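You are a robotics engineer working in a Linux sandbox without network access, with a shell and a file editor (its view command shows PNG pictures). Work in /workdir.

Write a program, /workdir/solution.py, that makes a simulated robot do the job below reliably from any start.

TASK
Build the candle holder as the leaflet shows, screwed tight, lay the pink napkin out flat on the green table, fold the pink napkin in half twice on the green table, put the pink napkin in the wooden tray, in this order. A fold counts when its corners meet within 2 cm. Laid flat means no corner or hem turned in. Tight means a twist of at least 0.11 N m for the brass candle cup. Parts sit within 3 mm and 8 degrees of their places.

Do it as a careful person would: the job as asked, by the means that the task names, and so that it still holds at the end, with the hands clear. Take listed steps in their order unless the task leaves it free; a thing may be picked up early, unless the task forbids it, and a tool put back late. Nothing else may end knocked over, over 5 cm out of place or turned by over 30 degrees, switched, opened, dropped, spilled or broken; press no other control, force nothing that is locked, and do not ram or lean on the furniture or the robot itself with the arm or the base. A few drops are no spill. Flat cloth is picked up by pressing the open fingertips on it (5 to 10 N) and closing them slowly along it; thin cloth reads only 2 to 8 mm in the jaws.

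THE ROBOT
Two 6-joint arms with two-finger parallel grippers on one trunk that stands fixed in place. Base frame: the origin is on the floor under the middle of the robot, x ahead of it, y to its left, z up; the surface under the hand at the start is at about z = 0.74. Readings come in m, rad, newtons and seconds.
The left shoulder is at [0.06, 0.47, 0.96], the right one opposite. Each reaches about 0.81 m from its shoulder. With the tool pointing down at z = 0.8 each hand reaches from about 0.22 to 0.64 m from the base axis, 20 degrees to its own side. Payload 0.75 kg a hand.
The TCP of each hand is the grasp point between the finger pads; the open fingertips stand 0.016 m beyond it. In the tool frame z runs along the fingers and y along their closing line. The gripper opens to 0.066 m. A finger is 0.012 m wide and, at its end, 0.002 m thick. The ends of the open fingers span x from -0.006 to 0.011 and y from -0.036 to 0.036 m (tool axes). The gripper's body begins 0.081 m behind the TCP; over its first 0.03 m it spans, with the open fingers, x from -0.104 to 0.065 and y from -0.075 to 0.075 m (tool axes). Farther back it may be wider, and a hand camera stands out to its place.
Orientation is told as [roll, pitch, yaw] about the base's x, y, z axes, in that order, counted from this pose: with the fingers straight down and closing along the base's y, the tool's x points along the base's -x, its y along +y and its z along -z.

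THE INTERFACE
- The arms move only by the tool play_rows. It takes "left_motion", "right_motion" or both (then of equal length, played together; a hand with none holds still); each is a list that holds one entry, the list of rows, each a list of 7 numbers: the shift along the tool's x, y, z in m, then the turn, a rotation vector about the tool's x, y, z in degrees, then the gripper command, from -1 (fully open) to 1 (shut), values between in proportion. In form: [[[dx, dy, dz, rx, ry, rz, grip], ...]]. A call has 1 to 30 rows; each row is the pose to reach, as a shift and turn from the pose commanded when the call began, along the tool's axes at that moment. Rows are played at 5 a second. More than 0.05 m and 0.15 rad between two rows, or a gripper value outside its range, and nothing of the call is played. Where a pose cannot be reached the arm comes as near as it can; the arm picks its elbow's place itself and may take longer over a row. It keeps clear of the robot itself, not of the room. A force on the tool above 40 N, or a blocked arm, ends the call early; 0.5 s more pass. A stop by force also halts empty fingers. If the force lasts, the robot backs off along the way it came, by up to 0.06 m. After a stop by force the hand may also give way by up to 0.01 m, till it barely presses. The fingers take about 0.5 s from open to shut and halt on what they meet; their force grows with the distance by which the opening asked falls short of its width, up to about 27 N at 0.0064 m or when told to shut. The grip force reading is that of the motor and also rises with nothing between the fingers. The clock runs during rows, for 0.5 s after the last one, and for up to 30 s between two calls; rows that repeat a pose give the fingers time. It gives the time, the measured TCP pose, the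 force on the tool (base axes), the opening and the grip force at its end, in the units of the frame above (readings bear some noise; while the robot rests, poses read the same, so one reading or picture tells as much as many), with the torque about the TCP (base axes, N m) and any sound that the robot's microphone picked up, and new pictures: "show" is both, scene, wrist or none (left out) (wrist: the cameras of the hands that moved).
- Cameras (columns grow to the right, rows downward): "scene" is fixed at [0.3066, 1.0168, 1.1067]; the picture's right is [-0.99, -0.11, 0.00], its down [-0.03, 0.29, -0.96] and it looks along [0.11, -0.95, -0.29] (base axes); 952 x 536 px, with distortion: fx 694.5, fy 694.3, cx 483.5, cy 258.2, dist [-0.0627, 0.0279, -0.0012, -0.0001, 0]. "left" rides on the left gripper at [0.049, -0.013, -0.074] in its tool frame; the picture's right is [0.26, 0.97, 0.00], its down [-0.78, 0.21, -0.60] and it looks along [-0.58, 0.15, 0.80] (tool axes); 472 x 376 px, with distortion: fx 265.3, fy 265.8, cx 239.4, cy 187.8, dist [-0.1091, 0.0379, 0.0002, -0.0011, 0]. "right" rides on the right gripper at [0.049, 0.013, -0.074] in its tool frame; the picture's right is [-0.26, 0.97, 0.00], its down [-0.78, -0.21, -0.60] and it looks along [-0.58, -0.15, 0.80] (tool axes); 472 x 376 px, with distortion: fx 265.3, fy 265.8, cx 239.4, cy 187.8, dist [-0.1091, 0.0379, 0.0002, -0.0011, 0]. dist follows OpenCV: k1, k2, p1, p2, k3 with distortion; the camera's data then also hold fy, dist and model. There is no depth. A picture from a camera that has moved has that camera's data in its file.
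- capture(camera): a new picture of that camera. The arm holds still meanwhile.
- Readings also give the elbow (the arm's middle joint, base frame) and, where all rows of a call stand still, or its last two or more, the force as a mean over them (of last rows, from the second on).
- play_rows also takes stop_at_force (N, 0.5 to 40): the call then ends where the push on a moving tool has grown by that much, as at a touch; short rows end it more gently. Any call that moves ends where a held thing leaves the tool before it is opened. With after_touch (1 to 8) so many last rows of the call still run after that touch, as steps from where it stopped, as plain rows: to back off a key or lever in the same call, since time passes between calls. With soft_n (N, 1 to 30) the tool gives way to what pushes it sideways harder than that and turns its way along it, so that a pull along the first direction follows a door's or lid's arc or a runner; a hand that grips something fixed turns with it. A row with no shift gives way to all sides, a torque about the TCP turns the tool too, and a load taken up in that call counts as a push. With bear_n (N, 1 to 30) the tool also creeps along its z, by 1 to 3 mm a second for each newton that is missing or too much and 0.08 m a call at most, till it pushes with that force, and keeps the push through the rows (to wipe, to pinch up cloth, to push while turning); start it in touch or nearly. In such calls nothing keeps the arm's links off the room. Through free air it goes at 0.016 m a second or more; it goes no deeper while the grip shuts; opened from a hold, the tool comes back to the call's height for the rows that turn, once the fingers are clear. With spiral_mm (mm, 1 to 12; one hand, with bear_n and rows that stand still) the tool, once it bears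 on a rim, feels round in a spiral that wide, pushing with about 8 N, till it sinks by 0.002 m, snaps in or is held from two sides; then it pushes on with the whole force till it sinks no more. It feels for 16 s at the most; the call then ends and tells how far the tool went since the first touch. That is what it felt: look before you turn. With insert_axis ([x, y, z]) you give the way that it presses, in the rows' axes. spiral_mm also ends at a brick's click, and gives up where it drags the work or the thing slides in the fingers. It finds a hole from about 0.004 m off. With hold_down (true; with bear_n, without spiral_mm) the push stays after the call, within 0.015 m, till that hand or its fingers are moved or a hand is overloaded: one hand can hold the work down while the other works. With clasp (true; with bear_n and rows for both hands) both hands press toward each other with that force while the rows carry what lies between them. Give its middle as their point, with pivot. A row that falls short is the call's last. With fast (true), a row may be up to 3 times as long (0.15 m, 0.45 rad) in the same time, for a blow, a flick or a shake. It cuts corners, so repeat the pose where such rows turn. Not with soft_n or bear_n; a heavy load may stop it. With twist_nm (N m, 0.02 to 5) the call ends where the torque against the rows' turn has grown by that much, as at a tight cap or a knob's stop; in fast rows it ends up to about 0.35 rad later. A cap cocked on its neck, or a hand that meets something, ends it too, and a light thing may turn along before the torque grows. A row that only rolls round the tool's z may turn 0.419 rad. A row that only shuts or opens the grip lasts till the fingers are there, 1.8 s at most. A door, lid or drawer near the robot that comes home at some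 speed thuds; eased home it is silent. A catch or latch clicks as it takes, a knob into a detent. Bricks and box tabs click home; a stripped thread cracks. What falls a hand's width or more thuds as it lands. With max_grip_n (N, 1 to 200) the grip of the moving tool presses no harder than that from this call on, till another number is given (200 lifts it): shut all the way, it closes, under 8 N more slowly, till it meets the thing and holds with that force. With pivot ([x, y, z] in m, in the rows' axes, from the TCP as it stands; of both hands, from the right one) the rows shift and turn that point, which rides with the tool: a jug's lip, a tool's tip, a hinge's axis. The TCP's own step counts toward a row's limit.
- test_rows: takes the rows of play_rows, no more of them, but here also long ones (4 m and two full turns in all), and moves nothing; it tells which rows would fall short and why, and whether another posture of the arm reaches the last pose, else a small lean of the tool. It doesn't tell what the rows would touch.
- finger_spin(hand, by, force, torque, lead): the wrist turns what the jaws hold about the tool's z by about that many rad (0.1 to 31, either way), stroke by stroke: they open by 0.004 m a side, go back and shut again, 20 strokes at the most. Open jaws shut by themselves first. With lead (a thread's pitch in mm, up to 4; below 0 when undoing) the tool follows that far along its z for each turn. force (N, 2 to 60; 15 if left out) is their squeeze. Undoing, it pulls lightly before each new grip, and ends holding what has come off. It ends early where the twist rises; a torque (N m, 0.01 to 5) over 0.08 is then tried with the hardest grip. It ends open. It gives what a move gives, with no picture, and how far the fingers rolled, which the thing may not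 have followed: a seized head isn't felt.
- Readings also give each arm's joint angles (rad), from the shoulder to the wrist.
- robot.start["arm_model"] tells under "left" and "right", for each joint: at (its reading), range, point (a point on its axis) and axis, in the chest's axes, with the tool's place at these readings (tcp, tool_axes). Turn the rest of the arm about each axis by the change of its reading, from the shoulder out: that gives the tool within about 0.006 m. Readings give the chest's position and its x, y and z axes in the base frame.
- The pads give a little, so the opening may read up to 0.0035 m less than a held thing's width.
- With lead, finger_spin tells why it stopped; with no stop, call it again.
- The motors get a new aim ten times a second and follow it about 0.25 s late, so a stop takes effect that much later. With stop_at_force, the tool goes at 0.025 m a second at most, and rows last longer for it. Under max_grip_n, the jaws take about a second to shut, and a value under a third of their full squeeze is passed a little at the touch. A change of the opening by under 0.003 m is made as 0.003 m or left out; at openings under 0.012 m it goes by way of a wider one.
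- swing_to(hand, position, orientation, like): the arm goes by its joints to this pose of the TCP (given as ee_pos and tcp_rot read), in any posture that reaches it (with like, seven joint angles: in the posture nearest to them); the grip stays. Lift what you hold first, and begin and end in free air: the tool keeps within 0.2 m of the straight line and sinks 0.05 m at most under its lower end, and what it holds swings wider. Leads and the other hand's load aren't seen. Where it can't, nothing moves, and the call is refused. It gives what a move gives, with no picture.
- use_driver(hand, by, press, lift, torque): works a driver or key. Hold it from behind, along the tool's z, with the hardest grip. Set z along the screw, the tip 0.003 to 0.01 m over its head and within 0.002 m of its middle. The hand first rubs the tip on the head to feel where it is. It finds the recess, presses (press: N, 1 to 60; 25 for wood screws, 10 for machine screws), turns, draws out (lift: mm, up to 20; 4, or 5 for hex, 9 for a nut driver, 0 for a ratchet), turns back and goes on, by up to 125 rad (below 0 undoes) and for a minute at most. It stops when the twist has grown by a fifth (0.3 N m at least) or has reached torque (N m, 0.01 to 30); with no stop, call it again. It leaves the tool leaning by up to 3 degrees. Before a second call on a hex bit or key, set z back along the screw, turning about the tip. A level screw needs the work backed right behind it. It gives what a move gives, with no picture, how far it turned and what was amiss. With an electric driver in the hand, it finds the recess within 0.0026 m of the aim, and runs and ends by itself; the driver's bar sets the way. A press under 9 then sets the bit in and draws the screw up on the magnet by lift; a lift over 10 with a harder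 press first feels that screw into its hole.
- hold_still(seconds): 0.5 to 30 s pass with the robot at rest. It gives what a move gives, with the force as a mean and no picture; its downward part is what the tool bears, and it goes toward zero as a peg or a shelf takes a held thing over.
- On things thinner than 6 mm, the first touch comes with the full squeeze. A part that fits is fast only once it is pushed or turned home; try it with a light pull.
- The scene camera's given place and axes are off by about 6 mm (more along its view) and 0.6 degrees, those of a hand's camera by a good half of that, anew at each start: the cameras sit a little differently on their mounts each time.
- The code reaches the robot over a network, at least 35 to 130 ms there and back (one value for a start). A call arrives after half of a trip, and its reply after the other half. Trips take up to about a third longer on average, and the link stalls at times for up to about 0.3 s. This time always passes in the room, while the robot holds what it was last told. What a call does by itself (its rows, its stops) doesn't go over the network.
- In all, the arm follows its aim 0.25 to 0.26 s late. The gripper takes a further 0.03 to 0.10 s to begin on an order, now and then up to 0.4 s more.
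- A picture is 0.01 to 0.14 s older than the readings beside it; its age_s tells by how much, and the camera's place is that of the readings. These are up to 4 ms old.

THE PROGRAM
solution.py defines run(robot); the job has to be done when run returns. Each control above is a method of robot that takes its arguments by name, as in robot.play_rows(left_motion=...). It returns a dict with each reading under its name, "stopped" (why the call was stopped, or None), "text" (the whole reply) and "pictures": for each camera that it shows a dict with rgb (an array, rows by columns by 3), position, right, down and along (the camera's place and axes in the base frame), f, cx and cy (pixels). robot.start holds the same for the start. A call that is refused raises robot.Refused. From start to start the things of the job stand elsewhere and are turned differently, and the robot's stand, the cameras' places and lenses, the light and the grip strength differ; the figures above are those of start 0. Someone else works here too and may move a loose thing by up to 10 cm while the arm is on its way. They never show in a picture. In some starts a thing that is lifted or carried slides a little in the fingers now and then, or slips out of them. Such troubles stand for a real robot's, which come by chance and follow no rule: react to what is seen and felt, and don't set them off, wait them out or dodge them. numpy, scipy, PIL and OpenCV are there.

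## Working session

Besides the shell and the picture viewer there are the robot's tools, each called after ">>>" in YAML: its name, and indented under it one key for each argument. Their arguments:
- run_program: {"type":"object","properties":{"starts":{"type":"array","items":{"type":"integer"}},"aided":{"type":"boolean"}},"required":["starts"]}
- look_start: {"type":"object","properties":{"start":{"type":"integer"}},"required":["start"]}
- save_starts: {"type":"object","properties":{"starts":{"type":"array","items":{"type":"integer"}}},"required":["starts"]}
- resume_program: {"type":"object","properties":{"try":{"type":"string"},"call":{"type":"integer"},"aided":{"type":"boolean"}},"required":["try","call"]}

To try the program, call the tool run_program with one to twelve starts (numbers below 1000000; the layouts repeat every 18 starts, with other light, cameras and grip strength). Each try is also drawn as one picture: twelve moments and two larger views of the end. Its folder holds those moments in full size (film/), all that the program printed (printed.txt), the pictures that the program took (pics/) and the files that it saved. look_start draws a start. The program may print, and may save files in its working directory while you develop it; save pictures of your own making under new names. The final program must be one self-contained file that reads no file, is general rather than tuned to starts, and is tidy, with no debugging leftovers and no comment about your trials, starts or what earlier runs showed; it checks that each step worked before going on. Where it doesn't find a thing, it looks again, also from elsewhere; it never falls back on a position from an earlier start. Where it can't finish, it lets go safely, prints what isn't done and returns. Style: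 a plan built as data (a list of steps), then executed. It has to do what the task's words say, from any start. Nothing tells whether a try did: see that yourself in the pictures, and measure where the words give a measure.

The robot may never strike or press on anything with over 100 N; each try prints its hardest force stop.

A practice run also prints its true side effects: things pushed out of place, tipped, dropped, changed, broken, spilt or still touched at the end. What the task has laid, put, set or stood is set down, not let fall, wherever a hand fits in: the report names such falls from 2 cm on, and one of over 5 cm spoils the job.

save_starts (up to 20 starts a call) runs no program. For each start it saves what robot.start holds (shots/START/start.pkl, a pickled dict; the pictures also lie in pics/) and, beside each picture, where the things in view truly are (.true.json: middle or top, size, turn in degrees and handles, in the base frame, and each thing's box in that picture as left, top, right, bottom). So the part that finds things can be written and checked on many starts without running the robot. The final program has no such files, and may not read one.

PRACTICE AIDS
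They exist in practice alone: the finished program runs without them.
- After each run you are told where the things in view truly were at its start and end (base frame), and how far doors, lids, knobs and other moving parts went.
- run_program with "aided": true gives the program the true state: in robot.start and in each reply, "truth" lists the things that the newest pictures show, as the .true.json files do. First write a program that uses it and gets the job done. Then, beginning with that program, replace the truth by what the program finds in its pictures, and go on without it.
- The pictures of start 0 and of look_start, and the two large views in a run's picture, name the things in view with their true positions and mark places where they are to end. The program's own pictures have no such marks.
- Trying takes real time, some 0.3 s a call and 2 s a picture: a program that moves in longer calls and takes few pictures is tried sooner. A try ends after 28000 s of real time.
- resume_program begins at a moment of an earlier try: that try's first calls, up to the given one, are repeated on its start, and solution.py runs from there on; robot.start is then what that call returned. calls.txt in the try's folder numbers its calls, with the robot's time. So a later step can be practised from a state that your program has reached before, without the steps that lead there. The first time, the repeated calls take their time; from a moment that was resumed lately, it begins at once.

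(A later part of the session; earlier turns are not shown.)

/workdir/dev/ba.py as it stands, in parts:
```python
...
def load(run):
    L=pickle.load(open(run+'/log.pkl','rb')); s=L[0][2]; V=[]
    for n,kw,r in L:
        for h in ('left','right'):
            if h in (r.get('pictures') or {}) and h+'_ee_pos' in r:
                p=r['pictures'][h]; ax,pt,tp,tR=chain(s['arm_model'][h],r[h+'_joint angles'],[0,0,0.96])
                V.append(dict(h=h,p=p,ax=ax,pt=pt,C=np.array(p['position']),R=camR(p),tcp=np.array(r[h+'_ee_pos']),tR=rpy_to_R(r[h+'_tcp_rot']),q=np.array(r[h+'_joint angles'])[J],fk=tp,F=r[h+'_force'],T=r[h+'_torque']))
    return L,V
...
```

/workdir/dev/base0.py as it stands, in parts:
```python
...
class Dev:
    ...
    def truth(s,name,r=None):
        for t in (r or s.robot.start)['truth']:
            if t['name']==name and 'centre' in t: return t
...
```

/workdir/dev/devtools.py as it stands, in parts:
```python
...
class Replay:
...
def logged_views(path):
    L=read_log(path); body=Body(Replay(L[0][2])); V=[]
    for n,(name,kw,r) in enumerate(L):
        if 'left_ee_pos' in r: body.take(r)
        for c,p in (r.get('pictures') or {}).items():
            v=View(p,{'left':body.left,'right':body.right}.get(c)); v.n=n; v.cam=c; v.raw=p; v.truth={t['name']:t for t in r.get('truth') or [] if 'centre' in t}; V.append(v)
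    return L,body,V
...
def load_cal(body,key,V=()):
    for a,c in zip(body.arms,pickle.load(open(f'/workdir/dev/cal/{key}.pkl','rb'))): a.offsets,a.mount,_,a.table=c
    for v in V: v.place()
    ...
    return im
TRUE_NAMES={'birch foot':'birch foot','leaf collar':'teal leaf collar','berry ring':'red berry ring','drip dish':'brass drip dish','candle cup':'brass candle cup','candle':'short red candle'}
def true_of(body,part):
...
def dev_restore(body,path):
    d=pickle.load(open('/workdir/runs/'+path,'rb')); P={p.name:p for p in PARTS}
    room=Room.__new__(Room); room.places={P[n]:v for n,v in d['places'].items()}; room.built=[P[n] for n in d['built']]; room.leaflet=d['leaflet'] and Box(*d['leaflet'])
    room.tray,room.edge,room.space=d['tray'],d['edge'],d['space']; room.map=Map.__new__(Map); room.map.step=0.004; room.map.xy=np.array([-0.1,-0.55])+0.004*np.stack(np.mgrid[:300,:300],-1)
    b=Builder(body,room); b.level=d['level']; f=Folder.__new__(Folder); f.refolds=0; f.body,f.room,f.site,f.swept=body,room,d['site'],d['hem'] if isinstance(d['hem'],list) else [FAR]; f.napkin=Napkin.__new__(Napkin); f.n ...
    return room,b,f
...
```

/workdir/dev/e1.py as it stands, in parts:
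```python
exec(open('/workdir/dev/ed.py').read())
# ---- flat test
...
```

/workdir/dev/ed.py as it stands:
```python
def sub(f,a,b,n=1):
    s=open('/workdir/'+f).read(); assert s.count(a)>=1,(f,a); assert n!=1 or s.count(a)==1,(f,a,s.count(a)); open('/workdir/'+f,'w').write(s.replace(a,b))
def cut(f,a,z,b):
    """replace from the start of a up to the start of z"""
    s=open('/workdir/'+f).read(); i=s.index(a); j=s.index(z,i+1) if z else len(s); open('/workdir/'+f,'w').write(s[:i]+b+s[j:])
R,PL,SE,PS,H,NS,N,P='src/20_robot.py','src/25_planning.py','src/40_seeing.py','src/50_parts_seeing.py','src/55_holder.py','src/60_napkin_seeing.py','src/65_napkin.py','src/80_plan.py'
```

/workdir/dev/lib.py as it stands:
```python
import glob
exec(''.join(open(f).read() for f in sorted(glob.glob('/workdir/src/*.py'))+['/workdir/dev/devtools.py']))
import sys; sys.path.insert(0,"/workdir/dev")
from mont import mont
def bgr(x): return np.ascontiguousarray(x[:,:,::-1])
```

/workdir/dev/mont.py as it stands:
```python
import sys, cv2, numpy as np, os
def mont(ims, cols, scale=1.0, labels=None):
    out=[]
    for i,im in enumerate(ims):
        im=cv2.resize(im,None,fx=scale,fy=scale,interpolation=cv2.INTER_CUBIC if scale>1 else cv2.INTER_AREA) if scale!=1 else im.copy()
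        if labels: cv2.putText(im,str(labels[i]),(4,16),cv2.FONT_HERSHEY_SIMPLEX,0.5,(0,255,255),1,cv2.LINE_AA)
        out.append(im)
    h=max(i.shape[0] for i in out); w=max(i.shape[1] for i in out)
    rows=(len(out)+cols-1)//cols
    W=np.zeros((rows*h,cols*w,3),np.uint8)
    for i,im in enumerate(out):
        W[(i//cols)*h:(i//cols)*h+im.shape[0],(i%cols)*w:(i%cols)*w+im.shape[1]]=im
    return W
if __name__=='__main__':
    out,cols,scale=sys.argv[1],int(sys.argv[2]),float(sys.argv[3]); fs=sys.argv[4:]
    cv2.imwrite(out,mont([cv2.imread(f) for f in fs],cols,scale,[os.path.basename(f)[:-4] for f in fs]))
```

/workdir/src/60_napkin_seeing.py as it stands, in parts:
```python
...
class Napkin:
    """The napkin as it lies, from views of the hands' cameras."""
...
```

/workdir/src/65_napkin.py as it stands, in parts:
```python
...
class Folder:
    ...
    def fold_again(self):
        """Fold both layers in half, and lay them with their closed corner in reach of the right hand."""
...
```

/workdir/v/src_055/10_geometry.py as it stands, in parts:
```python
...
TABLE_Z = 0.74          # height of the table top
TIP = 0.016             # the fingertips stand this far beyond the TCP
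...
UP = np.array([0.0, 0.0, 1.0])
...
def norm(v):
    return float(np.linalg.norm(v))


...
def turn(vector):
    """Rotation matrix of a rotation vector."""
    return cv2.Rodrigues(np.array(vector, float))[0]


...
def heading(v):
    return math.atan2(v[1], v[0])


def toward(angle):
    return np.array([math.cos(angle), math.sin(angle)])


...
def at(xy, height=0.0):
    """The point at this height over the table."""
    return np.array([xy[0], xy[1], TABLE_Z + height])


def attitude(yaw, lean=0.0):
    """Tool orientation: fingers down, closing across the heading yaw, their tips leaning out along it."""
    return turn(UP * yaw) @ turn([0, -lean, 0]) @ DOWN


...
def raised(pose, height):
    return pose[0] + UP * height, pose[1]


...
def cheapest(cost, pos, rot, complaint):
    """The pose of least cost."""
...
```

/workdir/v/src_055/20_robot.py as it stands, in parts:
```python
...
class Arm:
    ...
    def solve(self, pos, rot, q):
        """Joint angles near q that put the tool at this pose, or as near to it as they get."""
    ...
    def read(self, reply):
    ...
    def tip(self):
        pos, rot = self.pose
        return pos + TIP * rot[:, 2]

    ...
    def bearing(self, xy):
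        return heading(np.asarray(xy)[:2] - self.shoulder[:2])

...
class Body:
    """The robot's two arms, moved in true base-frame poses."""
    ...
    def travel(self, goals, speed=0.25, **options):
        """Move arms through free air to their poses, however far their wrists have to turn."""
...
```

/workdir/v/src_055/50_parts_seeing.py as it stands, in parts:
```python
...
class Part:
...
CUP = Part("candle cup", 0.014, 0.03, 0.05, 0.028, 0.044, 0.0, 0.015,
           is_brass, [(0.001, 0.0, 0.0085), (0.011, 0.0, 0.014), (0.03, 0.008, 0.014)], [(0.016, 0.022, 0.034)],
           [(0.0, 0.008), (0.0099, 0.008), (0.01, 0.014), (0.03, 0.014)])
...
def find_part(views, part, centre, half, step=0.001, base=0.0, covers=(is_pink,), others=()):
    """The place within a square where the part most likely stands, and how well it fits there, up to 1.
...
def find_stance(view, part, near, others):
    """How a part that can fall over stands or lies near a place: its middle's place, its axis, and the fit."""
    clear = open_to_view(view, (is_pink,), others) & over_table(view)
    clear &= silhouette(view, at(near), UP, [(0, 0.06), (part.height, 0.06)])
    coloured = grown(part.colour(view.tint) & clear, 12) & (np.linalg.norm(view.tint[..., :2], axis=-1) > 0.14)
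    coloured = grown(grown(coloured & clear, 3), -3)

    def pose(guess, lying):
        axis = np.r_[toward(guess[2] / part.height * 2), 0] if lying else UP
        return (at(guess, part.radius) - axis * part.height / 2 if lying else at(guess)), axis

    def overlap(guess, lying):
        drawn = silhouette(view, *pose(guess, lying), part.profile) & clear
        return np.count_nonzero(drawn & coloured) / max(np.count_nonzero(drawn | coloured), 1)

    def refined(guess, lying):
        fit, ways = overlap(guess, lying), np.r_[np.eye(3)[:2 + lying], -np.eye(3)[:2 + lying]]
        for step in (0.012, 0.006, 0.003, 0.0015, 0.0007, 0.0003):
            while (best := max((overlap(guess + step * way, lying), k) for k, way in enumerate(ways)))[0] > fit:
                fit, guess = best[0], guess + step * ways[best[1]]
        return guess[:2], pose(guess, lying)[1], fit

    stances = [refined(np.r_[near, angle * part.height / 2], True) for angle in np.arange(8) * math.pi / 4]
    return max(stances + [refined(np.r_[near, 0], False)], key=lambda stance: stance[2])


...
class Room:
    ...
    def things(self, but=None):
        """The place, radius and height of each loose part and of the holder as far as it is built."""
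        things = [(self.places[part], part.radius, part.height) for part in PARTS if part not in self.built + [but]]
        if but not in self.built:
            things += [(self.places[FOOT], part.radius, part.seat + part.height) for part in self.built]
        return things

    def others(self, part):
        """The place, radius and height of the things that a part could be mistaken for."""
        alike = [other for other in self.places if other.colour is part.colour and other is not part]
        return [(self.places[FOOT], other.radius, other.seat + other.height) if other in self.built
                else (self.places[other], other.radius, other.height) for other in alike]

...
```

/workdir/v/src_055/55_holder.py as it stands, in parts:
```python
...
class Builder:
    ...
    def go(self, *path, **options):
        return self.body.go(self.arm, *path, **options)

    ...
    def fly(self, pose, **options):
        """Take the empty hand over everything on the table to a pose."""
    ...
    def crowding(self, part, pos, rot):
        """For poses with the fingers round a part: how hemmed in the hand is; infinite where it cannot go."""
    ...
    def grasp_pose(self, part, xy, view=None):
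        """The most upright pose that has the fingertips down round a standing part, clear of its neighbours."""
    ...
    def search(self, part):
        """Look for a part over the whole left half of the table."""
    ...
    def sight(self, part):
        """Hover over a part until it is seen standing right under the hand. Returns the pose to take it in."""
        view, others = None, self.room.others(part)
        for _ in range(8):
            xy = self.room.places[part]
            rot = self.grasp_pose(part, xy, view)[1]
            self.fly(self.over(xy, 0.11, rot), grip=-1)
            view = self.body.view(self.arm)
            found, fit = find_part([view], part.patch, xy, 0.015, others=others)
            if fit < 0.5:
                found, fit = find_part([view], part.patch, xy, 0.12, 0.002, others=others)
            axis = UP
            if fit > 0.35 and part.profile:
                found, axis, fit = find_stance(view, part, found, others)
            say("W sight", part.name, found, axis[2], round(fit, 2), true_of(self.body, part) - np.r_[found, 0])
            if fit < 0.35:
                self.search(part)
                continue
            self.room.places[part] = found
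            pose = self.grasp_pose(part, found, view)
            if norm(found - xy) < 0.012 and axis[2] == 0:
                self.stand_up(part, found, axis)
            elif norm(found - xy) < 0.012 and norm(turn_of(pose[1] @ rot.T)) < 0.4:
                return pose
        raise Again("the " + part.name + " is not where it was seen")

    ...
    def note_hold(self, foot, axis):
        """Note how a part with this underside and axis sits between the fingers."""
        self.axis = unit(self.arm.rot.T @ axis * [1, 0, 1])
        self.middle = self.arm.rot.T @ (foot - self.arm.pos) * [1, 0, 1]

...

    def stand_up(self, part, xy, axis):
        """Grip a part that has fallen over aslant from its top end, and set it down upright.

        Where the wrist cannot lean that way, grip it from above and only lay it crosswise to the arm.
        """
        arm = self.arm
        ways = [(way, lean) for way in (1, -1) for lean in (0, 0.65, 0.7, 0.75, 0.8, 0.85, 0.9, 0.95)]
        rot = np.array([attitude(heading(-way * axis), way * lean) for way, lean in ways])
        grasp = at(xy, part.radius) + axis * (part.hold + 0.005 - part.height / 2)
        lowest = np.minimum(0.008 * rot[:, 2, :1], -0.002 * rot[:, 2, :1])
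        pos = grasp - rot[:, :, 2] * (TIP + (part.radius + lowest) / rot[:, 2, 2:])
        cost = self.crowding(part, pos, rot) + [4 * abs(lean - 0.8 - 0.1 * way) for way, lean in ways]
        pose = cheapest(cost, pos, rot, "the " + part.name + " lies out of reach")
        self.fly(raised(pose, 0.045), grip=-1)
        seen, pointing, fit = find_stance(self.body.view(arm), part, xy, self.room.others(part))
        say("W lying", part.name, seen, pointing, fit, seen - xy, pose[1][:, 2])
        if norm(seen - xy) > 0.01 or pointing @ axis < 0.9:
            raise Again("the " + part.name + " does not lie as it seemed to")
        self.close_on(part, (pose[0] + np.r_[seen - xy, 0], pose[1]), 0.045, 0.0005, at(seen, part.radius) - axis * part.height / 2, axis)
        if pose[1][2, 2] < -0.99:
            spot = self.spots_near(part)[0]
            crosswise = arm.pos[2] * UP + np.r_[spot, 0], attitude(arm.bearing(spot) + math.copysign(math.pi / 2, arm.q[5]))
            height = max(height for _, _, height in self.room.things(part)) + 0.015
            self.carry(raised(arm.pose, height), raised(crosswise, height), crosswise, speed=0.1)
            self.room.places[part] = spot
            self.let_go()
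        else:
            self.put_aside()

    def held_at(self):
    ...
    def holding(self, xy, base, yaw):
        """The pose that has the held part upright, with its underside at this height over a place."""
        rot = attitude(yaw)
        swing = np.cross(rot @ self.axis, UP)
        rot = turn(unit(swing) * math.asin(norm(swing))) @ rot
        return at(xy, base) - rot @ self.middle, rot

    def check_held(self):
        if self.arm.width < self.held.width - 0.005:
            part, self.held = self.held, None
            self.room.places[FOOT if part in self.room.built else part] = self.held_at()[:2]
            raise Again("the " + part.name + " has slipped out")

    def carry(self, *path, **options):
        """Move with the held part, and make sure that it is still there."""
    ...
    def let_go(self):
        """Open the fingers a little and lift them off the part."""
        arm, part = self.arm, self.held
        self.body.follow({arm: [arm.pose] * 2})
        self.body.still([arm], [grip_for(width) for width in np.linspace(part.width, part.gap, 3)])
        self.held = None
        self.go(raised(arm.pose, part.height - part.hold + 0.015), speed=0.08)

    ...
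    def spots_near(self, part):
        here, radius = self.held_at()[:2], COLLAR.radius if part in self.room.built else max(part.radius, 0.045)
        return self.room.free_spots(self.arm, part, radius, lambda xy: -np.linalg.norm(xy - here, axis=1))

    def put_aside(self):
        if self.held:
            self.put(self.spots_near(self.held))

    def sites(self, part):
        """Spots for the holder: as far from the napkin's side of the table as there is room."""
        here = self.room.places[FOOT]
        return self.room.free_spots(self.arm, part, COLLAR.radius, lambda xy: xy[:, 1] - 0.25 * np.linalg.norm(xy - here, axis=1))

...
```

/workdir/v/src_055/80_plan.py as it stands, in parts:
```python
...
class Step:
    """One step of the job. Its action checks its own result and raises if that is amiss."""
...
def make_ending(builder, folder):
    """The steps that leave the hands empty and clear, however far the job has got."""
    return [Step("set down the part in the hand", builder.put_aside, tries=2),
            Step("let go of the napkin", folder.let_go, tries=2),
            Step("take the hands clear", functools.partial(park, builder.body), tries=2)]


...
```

```bash
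cd /workdir; cat > dev/e2.py <<'EOF'
exec(open('/workdir/dev/ed.py').read())
sub(PS,'''    return max(stances + [refined(np.r_[near, 0], False)], key=lambda stance: stance[2])''',
'''    xy, axis, _ = max(stances, key=lambda stance: stance[2])
    stances.append(refined(np.r_[xy, heading(-axis) * part.height / 2], True, 0.003))
    return max(stances + [refined(np.r_[near, 0], False)], key=lambda stance: stance[2])''')
sub(PS,"def refined(guess, lying):","def refined(guess, lying, first=0.012):")
sub(PS,"for step in (0.012, 0.006, 0.003, 0.0015, 0.0007, 0.0003):","for step in np.geomspace(first, 0.00035, 6):")
sub(H,'''        view, others = None, self.room.others(part)
        for _ in range(8):
            xy = self.room.places[part]
            rot = self.grasp_pose(part, xy, view)[1]''','''        first, others = None, self.room.others(part)
        for _ in range(8):
            xy = self.room.places[part]
            rot = self.grasp_pose(part, xy, first)[1]''')
sub(H,'''            pose = self.grasp_pose(part, found, view)
''','''            first = first if first and norm(found - xy) < 0.012 else view
            pose = self.grasp_pose(part, found, first)
''')
cut(H,'''    def stand_up(self, part, xy, axis):''','''        self.fly(raised(pose, 0.045), grip=-1)''','''    def grips_lying(self, part, xy, axis):
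        """The cost, position and orientation of grips on a lying part: aslant from its top end, or from above."""
        ways = [(1, 0.82), (1, 0.86), (1, 0.9), (1, 0.95), (-1, 0.6), (-1, 0.65), (-1, 0.7), (1, 0), (-1, 0)]
        rot = np.array([attitude(heading(-way * axis), way * lean) for way, lean in ways])
        grasp = at(xy, part.radius) + axis * (part.hold + 0.005 - part.height / 2)
        lowest = np.minimum(0.008 * rot[:, 2, :1], -0.002 * rot[:, 2, :1])
        pos = grasp - rot[:, :, 2] * (TIP + (part.radius + lowest) / rot[:, 2, 2:])
        return self.crowding(part, pos, rot) + [4 * abs(lean - 0.8 - 0.1 * way) for way, lean in ways], pos, rot

    def lay_handy(self, part):
        """Lay the held part down at the spot, and pointing the way, that best suit a grip aslant."""
        arm = self.arm
        poses = [(np.r_[xy, arm.pos[2]], attitude(arm.bearing(xy) + swing))
                 for xy in self.spots_near(part)[::4] for swing in (-1.9, -1.55, -1.2, 1.2, 1.55, 1.9)]
        cost = [max(self.grips_lying(part, pos[:2] + stray, rot @ self.axis)[0].min() for stray in (-0.005, 0.005)) for pos, rot in poses]
        pos, rot = map(np.array, zip(*poses))
        pose = cheapest(cost + self.crowding(part, pos, rot), pos, rot, "no free spot is in reach")
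        height = max(height for _, _, height in self.room.things(part)) + 0.015
        self.carry(raised(arm.pose, height), speed=0.1)
        self.body.travel({arm: raised(pose, height)}, speed=0.15)
        self.check_held()
        self.carry(raised(pose, height), pose, speed=0.1)
        self.room.places[part] = pose[0][:2]
        self.let_go()

    def stand_up(self, part, xy, axis):
        """Grip a part that has fallen over and set it down upright; where the wrist cannot lean enough, only lay it anew."""
        arm = self.arm
        pose = cheapest(*self.grips_lying(part, xy, axis), "the " + part.name + " lies out of reach")
''')
cut(H,'''            spot = self.spots_near(part)[0]
''','''        else:
            self.put_aside()''','''            self.lay_handy(part)
''')
sub(H,'''    def sites(self, part):''','''    def put_down(self):
        """Lower a part that is still held till it rests, wherever that is, and let go of it."""
        if self.held:
            self.go(raised(self.arm.pose, TABLE_Z + 0.001 - self.arm.tip[2]), speed=0.025, stop_at_force=8)
            self.let_go()

    def sites(self, part):''')
sub(P,'''    return [Step("set down the part in the hand", builder.put_aside, tries=2),
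''','''    return [Step("set the part in the hand aside", builder.put_aside, tries=2),
            Step("let go of the part", builder.put_down, tries=2),
''')
EOF
python3 dev/e2.py; sed -n '/def stand_up/,/def held_at/p' src/55_holder.py; ls runs/055_start34/state* runs/055_start23/state* runs/055_start24/state*; cat > dev/b10.py <<'EOF'
exec(open('/workdir/dev/lib.py').read())
import time,re
def first(run):
    with open(f'/workdir/runs/{run}/log.pkl','rb') as f: return pickle.load(f)[2]
for s,xy in ((34,(0.39,0.345)),(23,(0.337,0.323))):
    run=f'055_start{s}'; body=Body(Replay(first(run))); load_cal(body,str(s))
    T=open(f'/workdir/runs/{run}/dev.txt').read().split('\n'); i=[i for i,l in enumerate(T) if 'STEP screw' in l][1]; n=[re.search(r'\[(\d+)\]',l).group(1) for l in T[:i] if l.startswith('  [')][-1]
    st=sorted(f for f in glob.glob(f'/workdir/runs/{run}/state*') if int(f[-7:-4])>=int(n))[0]
    room,b,f=dev_restore(body,st[len('/workdir/runs/'):]); print({p.name:v.round(3) for p,v in room.places.items()})
    b.held=CUP; b.axis=np.array([1.0,0,0]); b.held_at=lambda:at(xy); t=time.time()
    for spot in b.spots_near(CUP)[::12]:
        print(spot.round(3),[round(float(b.grips_lying(CUP,spot,attitude(b.arm.bearing(spot)+sw)@b.axis)[0].min()),1) for sw in np.arange(-3.1,3.1,0.39)])
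    print(time.time()-t)
EOF
python3 dev/b10.py
```

```text
    def stand_up(self, part, xy, axis):
        """Grip a part that has fallen over and set it down upright; where the wrist cannot lean enough, only lay it anew."""
        arm = self.arm
        pose = cheapest(*self.grips_lying(part, xy, axis), "the " + part.name + " lies out of reach")
        self.fly(raised(pose, 0.045), grip=-1)
        seen, pointing, fit = find_stance(self.body.view(arm), part, xy, self.room.others(part))
        say("W lying", part.name, seen, pointing, fit, seen - xy, pose[1][:, 2])
        if norm(seen - xy) > 0.01 or pointing @ axis < 0.9:
            raise Again("the " + part.name + " does not lie as it seemed to")
        self.close_on(part, (pose[0] + np.r_[seen - xy, 0], pose[1]), 0.045, 0.0005, at(seen, part.radius) - axis * part.height / 2, axis)
        if pose[1][2, 2] < -0.99:
            self.lay_handy(part)
        else:
            self.put_aside()

    def held_at(self):
runs/055_start23/state027.pkl
runs/055_start23/state030.pkl
runs/055_start23/state031.pkl
runs/055_start23/state036.pkl
runs/055_start23/state059.pkl
runs/055_start23/state065.pkl
runs/055_start23/state102.pkl
runs/055_start23/state142.pkl
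runs/055_start23/state193.pkl
runs/055_start23/state226.pkl
runs/055_start23/state253.pkl
runs/055_start23/state345.pkl
runs/055_start23/state451.pkl
runs/055_start23/state460.pkl
runs/055_start23/state496.pkl
runs/055_start23/state591.pkl
runs/055_start23/state613.pkl
runs/055_start23/state645.pkl
runs/055_start24/state027.pkl
runs/055_start24/state030.pkl
runs/055_start24/state043.pkl
runs/055_start24/state061.pkl
runs/055_start24/state067.pkl
runs/055_start24/state122.pkl
runs/055_start24/state155.pkl
runs/055_start24/state190.pkl
runs/055_start24/state233.pkl
runs/055_start24/state314.pkl
runs/055_start24/state324.pkl
runs/055_start24/state362.pkl
runs/055_start24/state435.pkl
runs/055_start24/state461.pkl
runs/055_start24/state478.pkl
runs/055_start24/state495.pkl
runs/055_start24/state512.pkl
runs/055_start24/state529.pkl
runs/055_start24/state548.pkl
runs/055_start24/state569.pkl
runs/055_start24/state588.pkl
runs/055_start34/state027.pkl
runs/055_start34/state030.pkl
runs/055_start34/state031.pkl
runs/055_start34/state052.pkl
runs/055_start34/state058.pkl
runs/055_start34/state091.pkl
runs/055_start34/state129.pkl
runs/055_start34/state184.pkl
runs/055_start34/state211.pkl
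runs/055_start34/state302.pkl
runs/055_start34/state315.pkl
runs/055_start34/state328.pkl
runs/055_start34/state359.pkl
runs/055_start34/state389.pkl
{'birch foot': array([0.328, 0.391]), 'leaf collar': array([0.332, 0.389]), 'berry ring': array([0.328, 0.39 ]), 'drip dish': array([0.328, 0.391]), 'candle cup': array([0.357, 0.356]), 'candle': array([0.429, 0.373])}
[0.416 0.29 ] [0.0, 0.0, 2.9, 2.9, 3.4, 3.2, 3.4, 3.6, 3.6, 6.3, 1.2, 0.1, 0.0, 0.0, 0.0, 0.0]
[0.452 0.29 ] [0.0, 0.0, 0.0, 2.9, 3.1, 3.2, 3.4, 3.6, 3.6, 3.5, 0.3, 0.1, 0.1, 0.0, 0.0, 0.0]
[0.464 0.29 ] [0.2, 0.0, 0.0, 1.2, 3.1, 3.2, 3.4, 3.6, 3.6, 3.5, 0.1, 0.1, 0.1, 0.0, 0.0, 0.0]
[0.476 0.29 ] [0.4, 0.2, 0.0, 0.1, 3.1, 3.2, 3.4, 3.6, 3.6, 3.5, 0.1, 0.1, 0.1, 0.1, 0.0, 0.2]
[0.332 0.254] [0.0, 0.0, 0.0, 2.9, 3.1, 3.2, 3.4, 3.6, 3.6, 3.5, 3.3, 3.2, 3.0, 0.0, 0.0, 0.0]
0.4147796630859375
{'birch foot': array([0.358, 0.482]), 'leaf collar': array([0.356, 0.482]), 'berry ring': array([0.359, 0.483]), 'drip dish': array([0.36 , 0.482]), 'candle cup': array([0.332, 0.35 ]), 'candle': array([0.351, 0.166])}
[0.332 0.326] [0.0, 0.0, 2.9, 2.9, 3.1, 3.2, 3.4, 3.6, 3.6, 3.5, 3.3, 3.2, 3.0, 2.9, 2.9, 2.8]
[0.344 0.35 ] [0.0, 0.0, 2.9, 2.9, 3.1, 3.2, 3.4, 3.6, 3.6, 3.5, 3.3, 3.2, 3.0, 2.9, 2.9, 0.0]
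[0.38  0.314] [0.0, 0.0, 0.0, 2.9, 3.1, 3.2, 3.4, 3.6, 3.6, 3.5, 3.3, 3.2, 3.0, 2.9, 2.9, 0.0]
[0.392 0.338] [0.0, 0.0, 0.0, 2.9, 3.1, 3.2, 3.4, 3.6, 3.6, 3.5, 3.3, 3.2, 3.0, 2.9, 0.0, 0.0]
[0.404 0.338] [0.0, 0.0, 0.0, 2.9, 3.1, 3.2, 3.4, 3.6, 3.6, 3.5, 3.3, 3.2, 3.0, 2.9, 0.0, 0.0]
0.41850829124450684
```

```bash
cd /workdir; python3 - <<'EOF'
exec(open('/workdir/dev/ed.py').read())
sub(H,"for xy in self.spots_near(part)[::4] for swing in (-1.9, -1.55, -1.2, 1.2, 1.55, 1.9)]","for xy in self.spots_near(part)[::6] for swing in np.arange(-2.45, 2.5, 0.35)]")
sub(H,'''        cost = [max(self.grips_lying(part, pos[:2] + stray, rot @ self.axis)[0].min() for stray in (-0.005, 0.005)) for pos, rot in poses]''',
'''        cost = [max(self.grips_lying(part, pos[:2], turn(UP * stray) @ rot @ self.axis)[0].min() for stray in (-0.15, 0.15))
                for pos, rot in poses]''')
EOF
cat > dev/b11.py <<'EOF'
exec(open('/workdir/dev/lib.py').read())
import time,re
def first(run):
    with open(f'/workdir/runs/{run}/log.pkl','rb') as f: return pickle.load(f)[2]
for s,xy,st in ((34,(0.39,0.345),'211'),(23,(0.337,0.323),'253')):
  for sg in (1,-1):
    run=f'055_start{s}'; body=Body(Replay(first(run))); load_cal(body,str(s))
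    room,b,f=dev_restore(body,f'{run}/state{st}.pkl'); arm=b.arm
    arm.q=arm.solve(at(xy,TIP+0.001),attitude(arm.bearing(xy)+0.5),arm.q+arm.offsets)-arm.offsets
    b.held=CUP; b.axis=np.array([sg,0,0.]); b.held_at=lambda:at(xy); t=time.time(); P=[]
    b.carry=lambda *p,**k:P.append(p); body.travel=lambda *a,**k:None; b.check_held=lambda:None; b.let_go=lambda:None
    b.lay_handy(CUP); pos,rot=P[-1][-1]; ax=rot@b.axis; c,p,r=b.grips_lying(CUP,pos[:2],ax); print(s,sg,pos.round(3),ax.round(2),c.round(1),round(time.time()-t,1))
    # then the set-down
    k=c.argmin(); arm.q=arm.solve(p[k],r[k],arm.q+arm.offsets)-arm.offsets; b.note_hold(at(pos[:2],CUP.radius)-ax*CUP.height/2,ax); del b.held_at
    b.bring=lambda xy,base,yaw:print('  put at',xy.round(3),round(yaw,2),b.holding(xy,0,yaw)[1][:,2].round(2)); body.follow=lambda *a,**k:None; b.put_aside()
# stance in the views that were flipped
L,body,V=logged_views('/workdir/runs/055_start34'); load_cal(body,'34',V)
room,b,f=dev_restore(body,'055_start34/state302.pkl'); T=open('/workdir/runs/055_start34/dev.txt').read().split('\n')
for i,l in enumerate(T):
    if l.startswith(('W sight candle cup','W lying')) and i>270:
        n=int(re.search(r'\[(\d+)\]',T[i-1]).group(1)); v=[v for v in V if v.n==n][0]; t=v.truth['brass candle cup']
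        near=np.array([float(x) for x in re.search(r'\[(.*?)\]',l).group(1).split()])
        xy,fit=find_part([v],CUP.patch,near,0.015,others=room.others(CUP)); r=find_stance(v,CUP,xy,room.others(CUP)); print(l[:70].ljust(70),r[0],r[1].round(2),round(r[2],2))
EOF
python3 dev/b11.py
```

```text
34 1 [0.416 0.29  0.757] [-0.84 -0.55  0.  ] [1.  0.8 0.7 0.9 0.5 0.3 0.1 3.7 3.2] 0.8
  put at [0.428 0.29 ] 0.94 [ 0.45  0.62 -0.64]
W put candle cup [0.4285 0.2982 0.754 ] [-0.5 -0.9  0.5] [ 0.4501  0.6184 -0.6442]
34 -1 [0.332 0.254 0.757] [ 0.78 -0.62  0.  ] [inf inf inf inf 0.4 0.2 0.  inf 2.8] 0.8
  put at [0.32  0.254] 1.4 [ 0.13  0.75 -0.64]
W put candle cup [0.3202 0.2633 0.754 ] [-0.5 -0.9  0.5] [ 0.1287  0.7539 -0.6442]
23 1 [0.356 0.278 0.757] [0.89 0.45 0.  ] [1.  0.9 0.7 0.9 0.4 0.2 0.  4.  2.9] 0.8
  put at [0.344 0.266] -2.37 [-0.55 -0.53 -0.64]
W put candle cup [0.3426 0.2713 0.754 ] [ 0.3 -0.6 -0.3] [-0.5475 -0.5341 -0.6442]
23 -1 [0.332 0.326 0.757] [ 0.88 -0.47  0.  ] [inf inf inf inf 0.4 0.2 0.  inf 2.8] 1.0
  put at [0.332 0.326] -2.93 [-0.75 -0.16 -0.64]
W put candle cup [0.3187 0.333  0.754 ] [ 0.3 -0.6 -0.3] [-0.7479 -0.16   -0.6442]
W sight candle cup [0.3905 0.3448] 0.0 0.65 [ 0.0115 -0.0058 -0.002 ]  [0.3908 0.3446] [0.35 0.94 0.  ] 0.56
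W sight candle cup [0.3913 0.346 ] 1.0 0.49 [ 0.0107 -0.007  -0.002 ]  [0.391  0.3436] [0.35 0.94 0.  ] 0.51
W sight candle cup [0.3906 0.3435] 0.0 0.52 [ 0.0114 -0.0045 -0.002 ]  [0.3909 0.3438] [0.36 0.93 0.  ] 0.49
W lying candle cup [0.3913 0.345 ] [0.3436 0.9391 0.    ] 0.8163466272 [0.3909 0.345 ] [0.37 0.93 0.  ] 0.82
W sight candle cup [0.41   0.2828] 0.0 0.95 [ 0.011  -0.0048 -0.002 ]  [0.4103 0.2826] [0.46 0.89 0.  ] 0.95
W lying candle cup [0.4108 0.2813] [0.4488 0.8936 0.    ] 0.9361358124 [0.411  0.2812] [0.46 0.89 0.  ] 0.94
W sight candle cup [0.4    0.2618] 0.0 0.95 [ 0.011  -0.0048 -0.002 ]  [0.3999 0.262 ] [0.53 0.85 0.  ] 0.95
W lying candle cup [0.4007 0.2606] [0.5358 0.8444 0.    ] 0.9403938265 [0.4005 0.2607] [0.52 0.85 0.  ] 0.94
W sight candle cup [0.3878 0.2374] 0.0 0.95 [ 0.0102 -0.0044 -0.002 ]  [0.3878 0.2375] [0.59 0.81 0.  ] 0.95
W lying candle cup [0.3878 0.2359] [0.5646 0.8253 0.    ] 0.9404473187 [0.3886 0.2362] [0.6 0.8 0. ] 0.94
W sight candle cup [0.3777 0.2205] 0.0 0.81 [ 0.0083 -0.0085 -0.002 ]  [0.3761 0.2162] [0.63 0.78 0.  ] 0.95
W lying candle cup [0.3762 0.216 ] [0.6288 0.7776 0.    ] 0.9517915309 [0.3762 0.2163] [0.63 0.78 0.  ] 0.95
W sight candle cup [0.3774 0.22  ] 0.0 0.82 [ 0.0086 -0.008  -0.002 ]  [0.3757 0.2161] [0.63 0.78 0.  ] 0.95
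W lying candle cup [0.3762 0.2163] [0.633  0.7742 0.    ] 0.9507042253 [0.3762 0.2162] [0.64 0.77 0.  ] 0.95
W sight candle cup [0.3774 0.2208] 0.0 0.82 [ 0.0086 -0.0088 -0.002 ]  [0.376  0.2165] [0.64 0.77 0.  ] 0.95
W lying candle cup [0.3774 0.2171] [0. 0. 1.] 0.8267691322446366 [ 0.  [0.3764 0.2164] [0.65 0.76 0.  ] 0.95
W sight candle cup [0.376  0.2164] 0.0 0.95 [ 0.01   -0.0044 -0.002 ]  [0.3757 0.2165] [0.63 0.78 0.  ] 0.95
W lying candle cup [0.3764 0.2149] [0.633  0.7742 0.    ] 0.9436090225 [0.3766 0.215 ] [0.63 0.77 0.  ] 0.94
W sight candle cup [0.3647 0.2085] 0.0 0.81 [ 0.0083 -0.0085 -0.002 ]  [0.3626 0.2045] [0.67 0.74 0.  ] 0.95
W lying candle cup [0.3629 0.2048] [0.6534 0.757  0.    ] 0.9459370904 [0.363  0.2051] [0.66 0.75 0.  ] 0.95
W sight candle cup [0.3629 0.2048] 0.0 0.95 [ 0.0101 -0.0048 -0.002 ]  [0.3628 0.2049] [0.68 0.74 0.  ] 0.95
W lying candle cup [0.3633 0.2033] [0.6862 0.7275 0.    ] 0.9464045246 [0.3633 0.2032] [0.67 0.74 0.  ] 0.95
W sight candle cup [0.3527 0.1962] 0.0 0.82 [ 0.0073 -0.0082 -0.002 ]  [0.3508 0.1918] [0.68 0.73 0.  ] 0.95
W lying candle cup [0.3505 0.1924] [0.6841 0.7294 0.    ] 0.9373144176 [0.3506 0.1918] [0.71 0.7  0.  ] 0.94
W sight candle cup [0.3507 0.1919] 0.0 0.95 [ 0.0093 -0.0039 -0.002 ]  [0.3507 0.192 ] [0.69 0.72 0.  ] 0.95
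W lying candle cup [0.3517 0.1936] [0.6634 0.7482 0.    ] 0.9222752163 [0.3517 0.1932] [0.63 0.78 0.  ] 0.92
```

```bash
cd /workdir; cat > dev/b12.py <<'EOF'
exec(open('/workdir/dev/lib.py').read())
import time,re,ast
def first(run):
    with open(f'/workdir/runs/{run}/log.pkl','rb') as f: return pickle.load(f)[2]
class Stop(Exception): pass
for s in (18,20,21,23,24,25,26,27,30,31,32):
    run=f'055_start{s}'; body=Body(Replay(first(run))); load_cal(body,str(s))
    T=open(f'/workdir/runs/{run}/dev.txt').read().split('\n'); i=[i for i,l in enumerate(T) if 'STEP fold the napkin in half again' in l][0]
    l=[l for l in T[:i] if l.startswith('LOOK')][-1]; n=int(l.split()[1]); c=np.array(ast.literal_eval(re.search(r'\[\[.*\]\]$',l.strip()).group(0)))[:,:2]/1000
    room,b,f=dev_restore(body,f'{run}/state{n:03d}.pkl'); c=c[np.argsort(c[:,1])]; e=c[2:].mean(0)-c[:2].mean(0); a=heading(e)-math.pi/2; out=[]
    for back in (0,0.063,0.126):
        cc=c.mean(0)-(0.08+back)*toward(a)
        nap=Napkin.__new__(Napkin); nap.area=0.16*0.32; nap.angle=a; nap.sizes=np.array([0.165,0.325]); nap.centre=cc; nap.chord=lambda xy,w:np.array([xy-0.08*w,xy+0.08*w]); f.napkin=nap
        def pl(p,q,w): out.append((p[body.left][1][:,0].round(1).tolist(),p[body.right][1][:,0].round(1).tolist())); raise Stop
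        f.pinch_layers=pl; say=lambda *a:out.append(str(a[4]) ) ; t=time.time()
        try: f.fold_again()
        except Stop: pass
        except Undone as e: out.append('UNDONE')
        out.append(round(time.time()-t))
    print(s,*out)
EOF
python3 dev/b12.py
```

```text
18 [[-0.0, 0.1, 0.1, 0.1, 0.1, 0.1, 0.1, 0.1], [-0.5, -0.4, -0.4, -0.4, -0.4, -0.4, -0.4, -0.4]] ([-1.0, -0.2, -0.0], [-0.9, -0.2, -0.5]) 4 [[0.3, 0.4, 0.3, 0.3, 0.3, 0.3, 0.3, 0.3], [-0.0, -0.2, -0.1, -0.0, -0.0, -0.0, -0.0, -0.0]] ([-0.9, -0.2, 0.3], [1.0, 0.2, -0.0]) 4 UNDONE 3
20 [[-0.1, -0.0, -0.0, -0.0, -0.0, -0.0, 0.1, 0.1], [-0.6, -0.5, -0.4, -0.4, -0.4, -0.4, -0.4, -0.4]] ([-1.0, -0.2, -0.1], [-0.8, -0.2, -0.6]) 4 [[0.2, 0.4, 0.3, 0.3, 0.3, 0.3, 0.3, 0.3], [-0.1, -0.2, -0.1, -0.0, -0.0, -0.0, -0.0, -0.0]] ([-1.0, -0.2, 0.2], [1.0, 0.2, -0.1]) 3 UNDONE 2
21 [[-0.0, 0.1, 0.1, 0.1, 0.1, 0.1, 0.1, 0.1], [-0.5, -0.4, -0.4, -0.4, -0.4, -0.4, -0.4, -0.4]] ([-1.0, -0.2, -0.0], [-0.9, -0.2, -0.5]) 3 [[0.3, 0.4, 0.3, 0.3, 0.3, 0.3, 0.3, 0.3], [-0.1, -0.2, -0.1, -0.0, -0.0, -0.0, -0.0, -0.0]] ([-0.9, -0.2, 0.3], [1.0, 0.2, -0.1]) 3 UNDONE 2
23 [[-0.1, 0.1, 0.1, 0.1, 0.1, 0.1, 0.1, 0.1], [-0.6, -0.4, -0.4, -0.4, -0.4, -0.4, -0.4, -0.4]] ([-1.0, -0.2, -0.1], [-0.8, -0.2, -0.6]) 3 [[0.2, 0.4, 0.3, 0.3, 0.3, 0.3, 0.3, 0.3], [-0.1, -0.2, -0.1, -0.0, -0.0, -0.0, -0.0, -0.0]] ([-1.0, -0.2, 0.2], [1.0, 0.2, -0.1]) 6 UNDONE 2
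24 [[-0.0, 0.2, 0.2, 0.2, 0.2, 0.2, 0.2, 0.2], [-0.5, -0.3, -0.3, -0.3, -0.3, -0.3, -0.3, -0.3]] ([-1.0, -0.3, -0.0], [-0.8, -0.3, -0.5]) 3 [[0.3, 0.4, 0.3, 0.3, 0.3, 0.3, 0.3, 0.3], [-0.1, -0.2, -0.1, -0.1, -0.1, -0.1, -0.1, -0.1]] ([-0.9, -0.3, 0.3], [1.0, 0.3, -0.1]) 3 UNDONE 2
25 [[-0.1, 0.1, 0.1, 0.1, 0.1, 0.1, 0.1, 0.1], [-0.6, -0.4, -0.4, -0.4, -0.4, -0.4, -0.4, -0.4]] ([-1.0, -0.2, -0.1], [-0.8, -0.2, -0.6]) 3 [[0.2, 0.4, 0.3, 0.3, 0.3, 0.3, 0.3, 0.3], [-0.1, -0.2, -0.1, -0.0, -0.0, -0.0, -0.0, -0.0]] ([-1.0, -0.2, 0.2], [1.0, 0.2, -0.1]) 3 UNDONE 2
26 [[-0.0, 0.1, 0.1, 0.1, 0.1, 0.1, 0.1, 0.1], [-0.5, -0.4, -0.4, -0.4, -0.4, -0.4, -0.4, -0.4]] ([-1.0, -0.2, -0.0], [-0.9, -0.2, -0.5]) 6 [[0.3, 0.4, 0.3, 0.2, 0.2, 0.2, 0.2, 0.2], [-0.1, -0.2, -0.1, -0.1, -0.1, -0.1, -0.1, -0.1]] ([-0.9, -0.2, 0.3], [1.0, 0.2, -0.1]) 5 UNDONE 5
27 [[-0.1, 0.1, 0.1, 0.1, 0.1, 0.1, 0.1, 0.1], [-0.6, -0.4, -0.4, -0.4, -0.4, -0.4, -0.4, -0.4]] ([-1.0, -0.2, -0.1], [-0.8, -0.2, -0.6]) 6 [[0.2, 0.4, 0.3, 0.3, 0.3, 0.3, 0.3, 0.3], [-0.1, -0.2, -0.1, -0.0, -0.0, -0.0, -0.0, -0.0]] ([-1.0, -0.2, 0.2], [1.0, 0.2, -0.1]) 5 UNDONE 4
30 [[-0.0, 0.1, 0.1, 0.1, 0.1, 0.1, 0.1, 0.1], [-0.5, -0.4, -0.4, -0.4, -0.4, -0.4, -0.4, -0.4]] ([-1.0, -0.2, -0.0], [-0.9, -0.2, -0.5]) 6 [[0.3, 0.4, 0.3, 0.3, 0.3, 0.3, 0.3, 0.3], [0.1, -0.2, -0.1, -0.0, 0.1, 0.1, 0.1, 0.1]] ([-0.9, -0.2, 0.3], [1.0, 0.2, 0.1]) 4 UNDONE 2
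31 [[0.1, 0.2, 0.2, 0.2, 0.2, 0.2, 0.2, 0.2], [-0.4, -0.3, -0.3, -0.3, -0.3, -0.3, -0.3, -0.3]] ([-1.0, -0.2, 0.1], [-0.9, -0.2, -0.4]) 3 UNDONE 2 UNDONE 2
32 [[-0.0, 0.1, 0.1, 0.1, 0.1, 0.1, 0.1, 0.1], [-0.5, -0.4, -0.4, -0.4, -0.4, -0.4, -0.4, -0.4]] ([-1.0, -0.2, -0.0], [-0.9, -0.1, -0.5]) 4 [[0.3, 0.4, 0.3, 0.3, 0.3, 0.3, 0.3, 0.3], [-0.0, -0.2, -0.1, -0.0, -0.0, -0.0, -0.0, -0.0]] ([-0.9, -0.2, 0.3], [1.0, 0.2, -0.0]) 3 UNDONE 2
```

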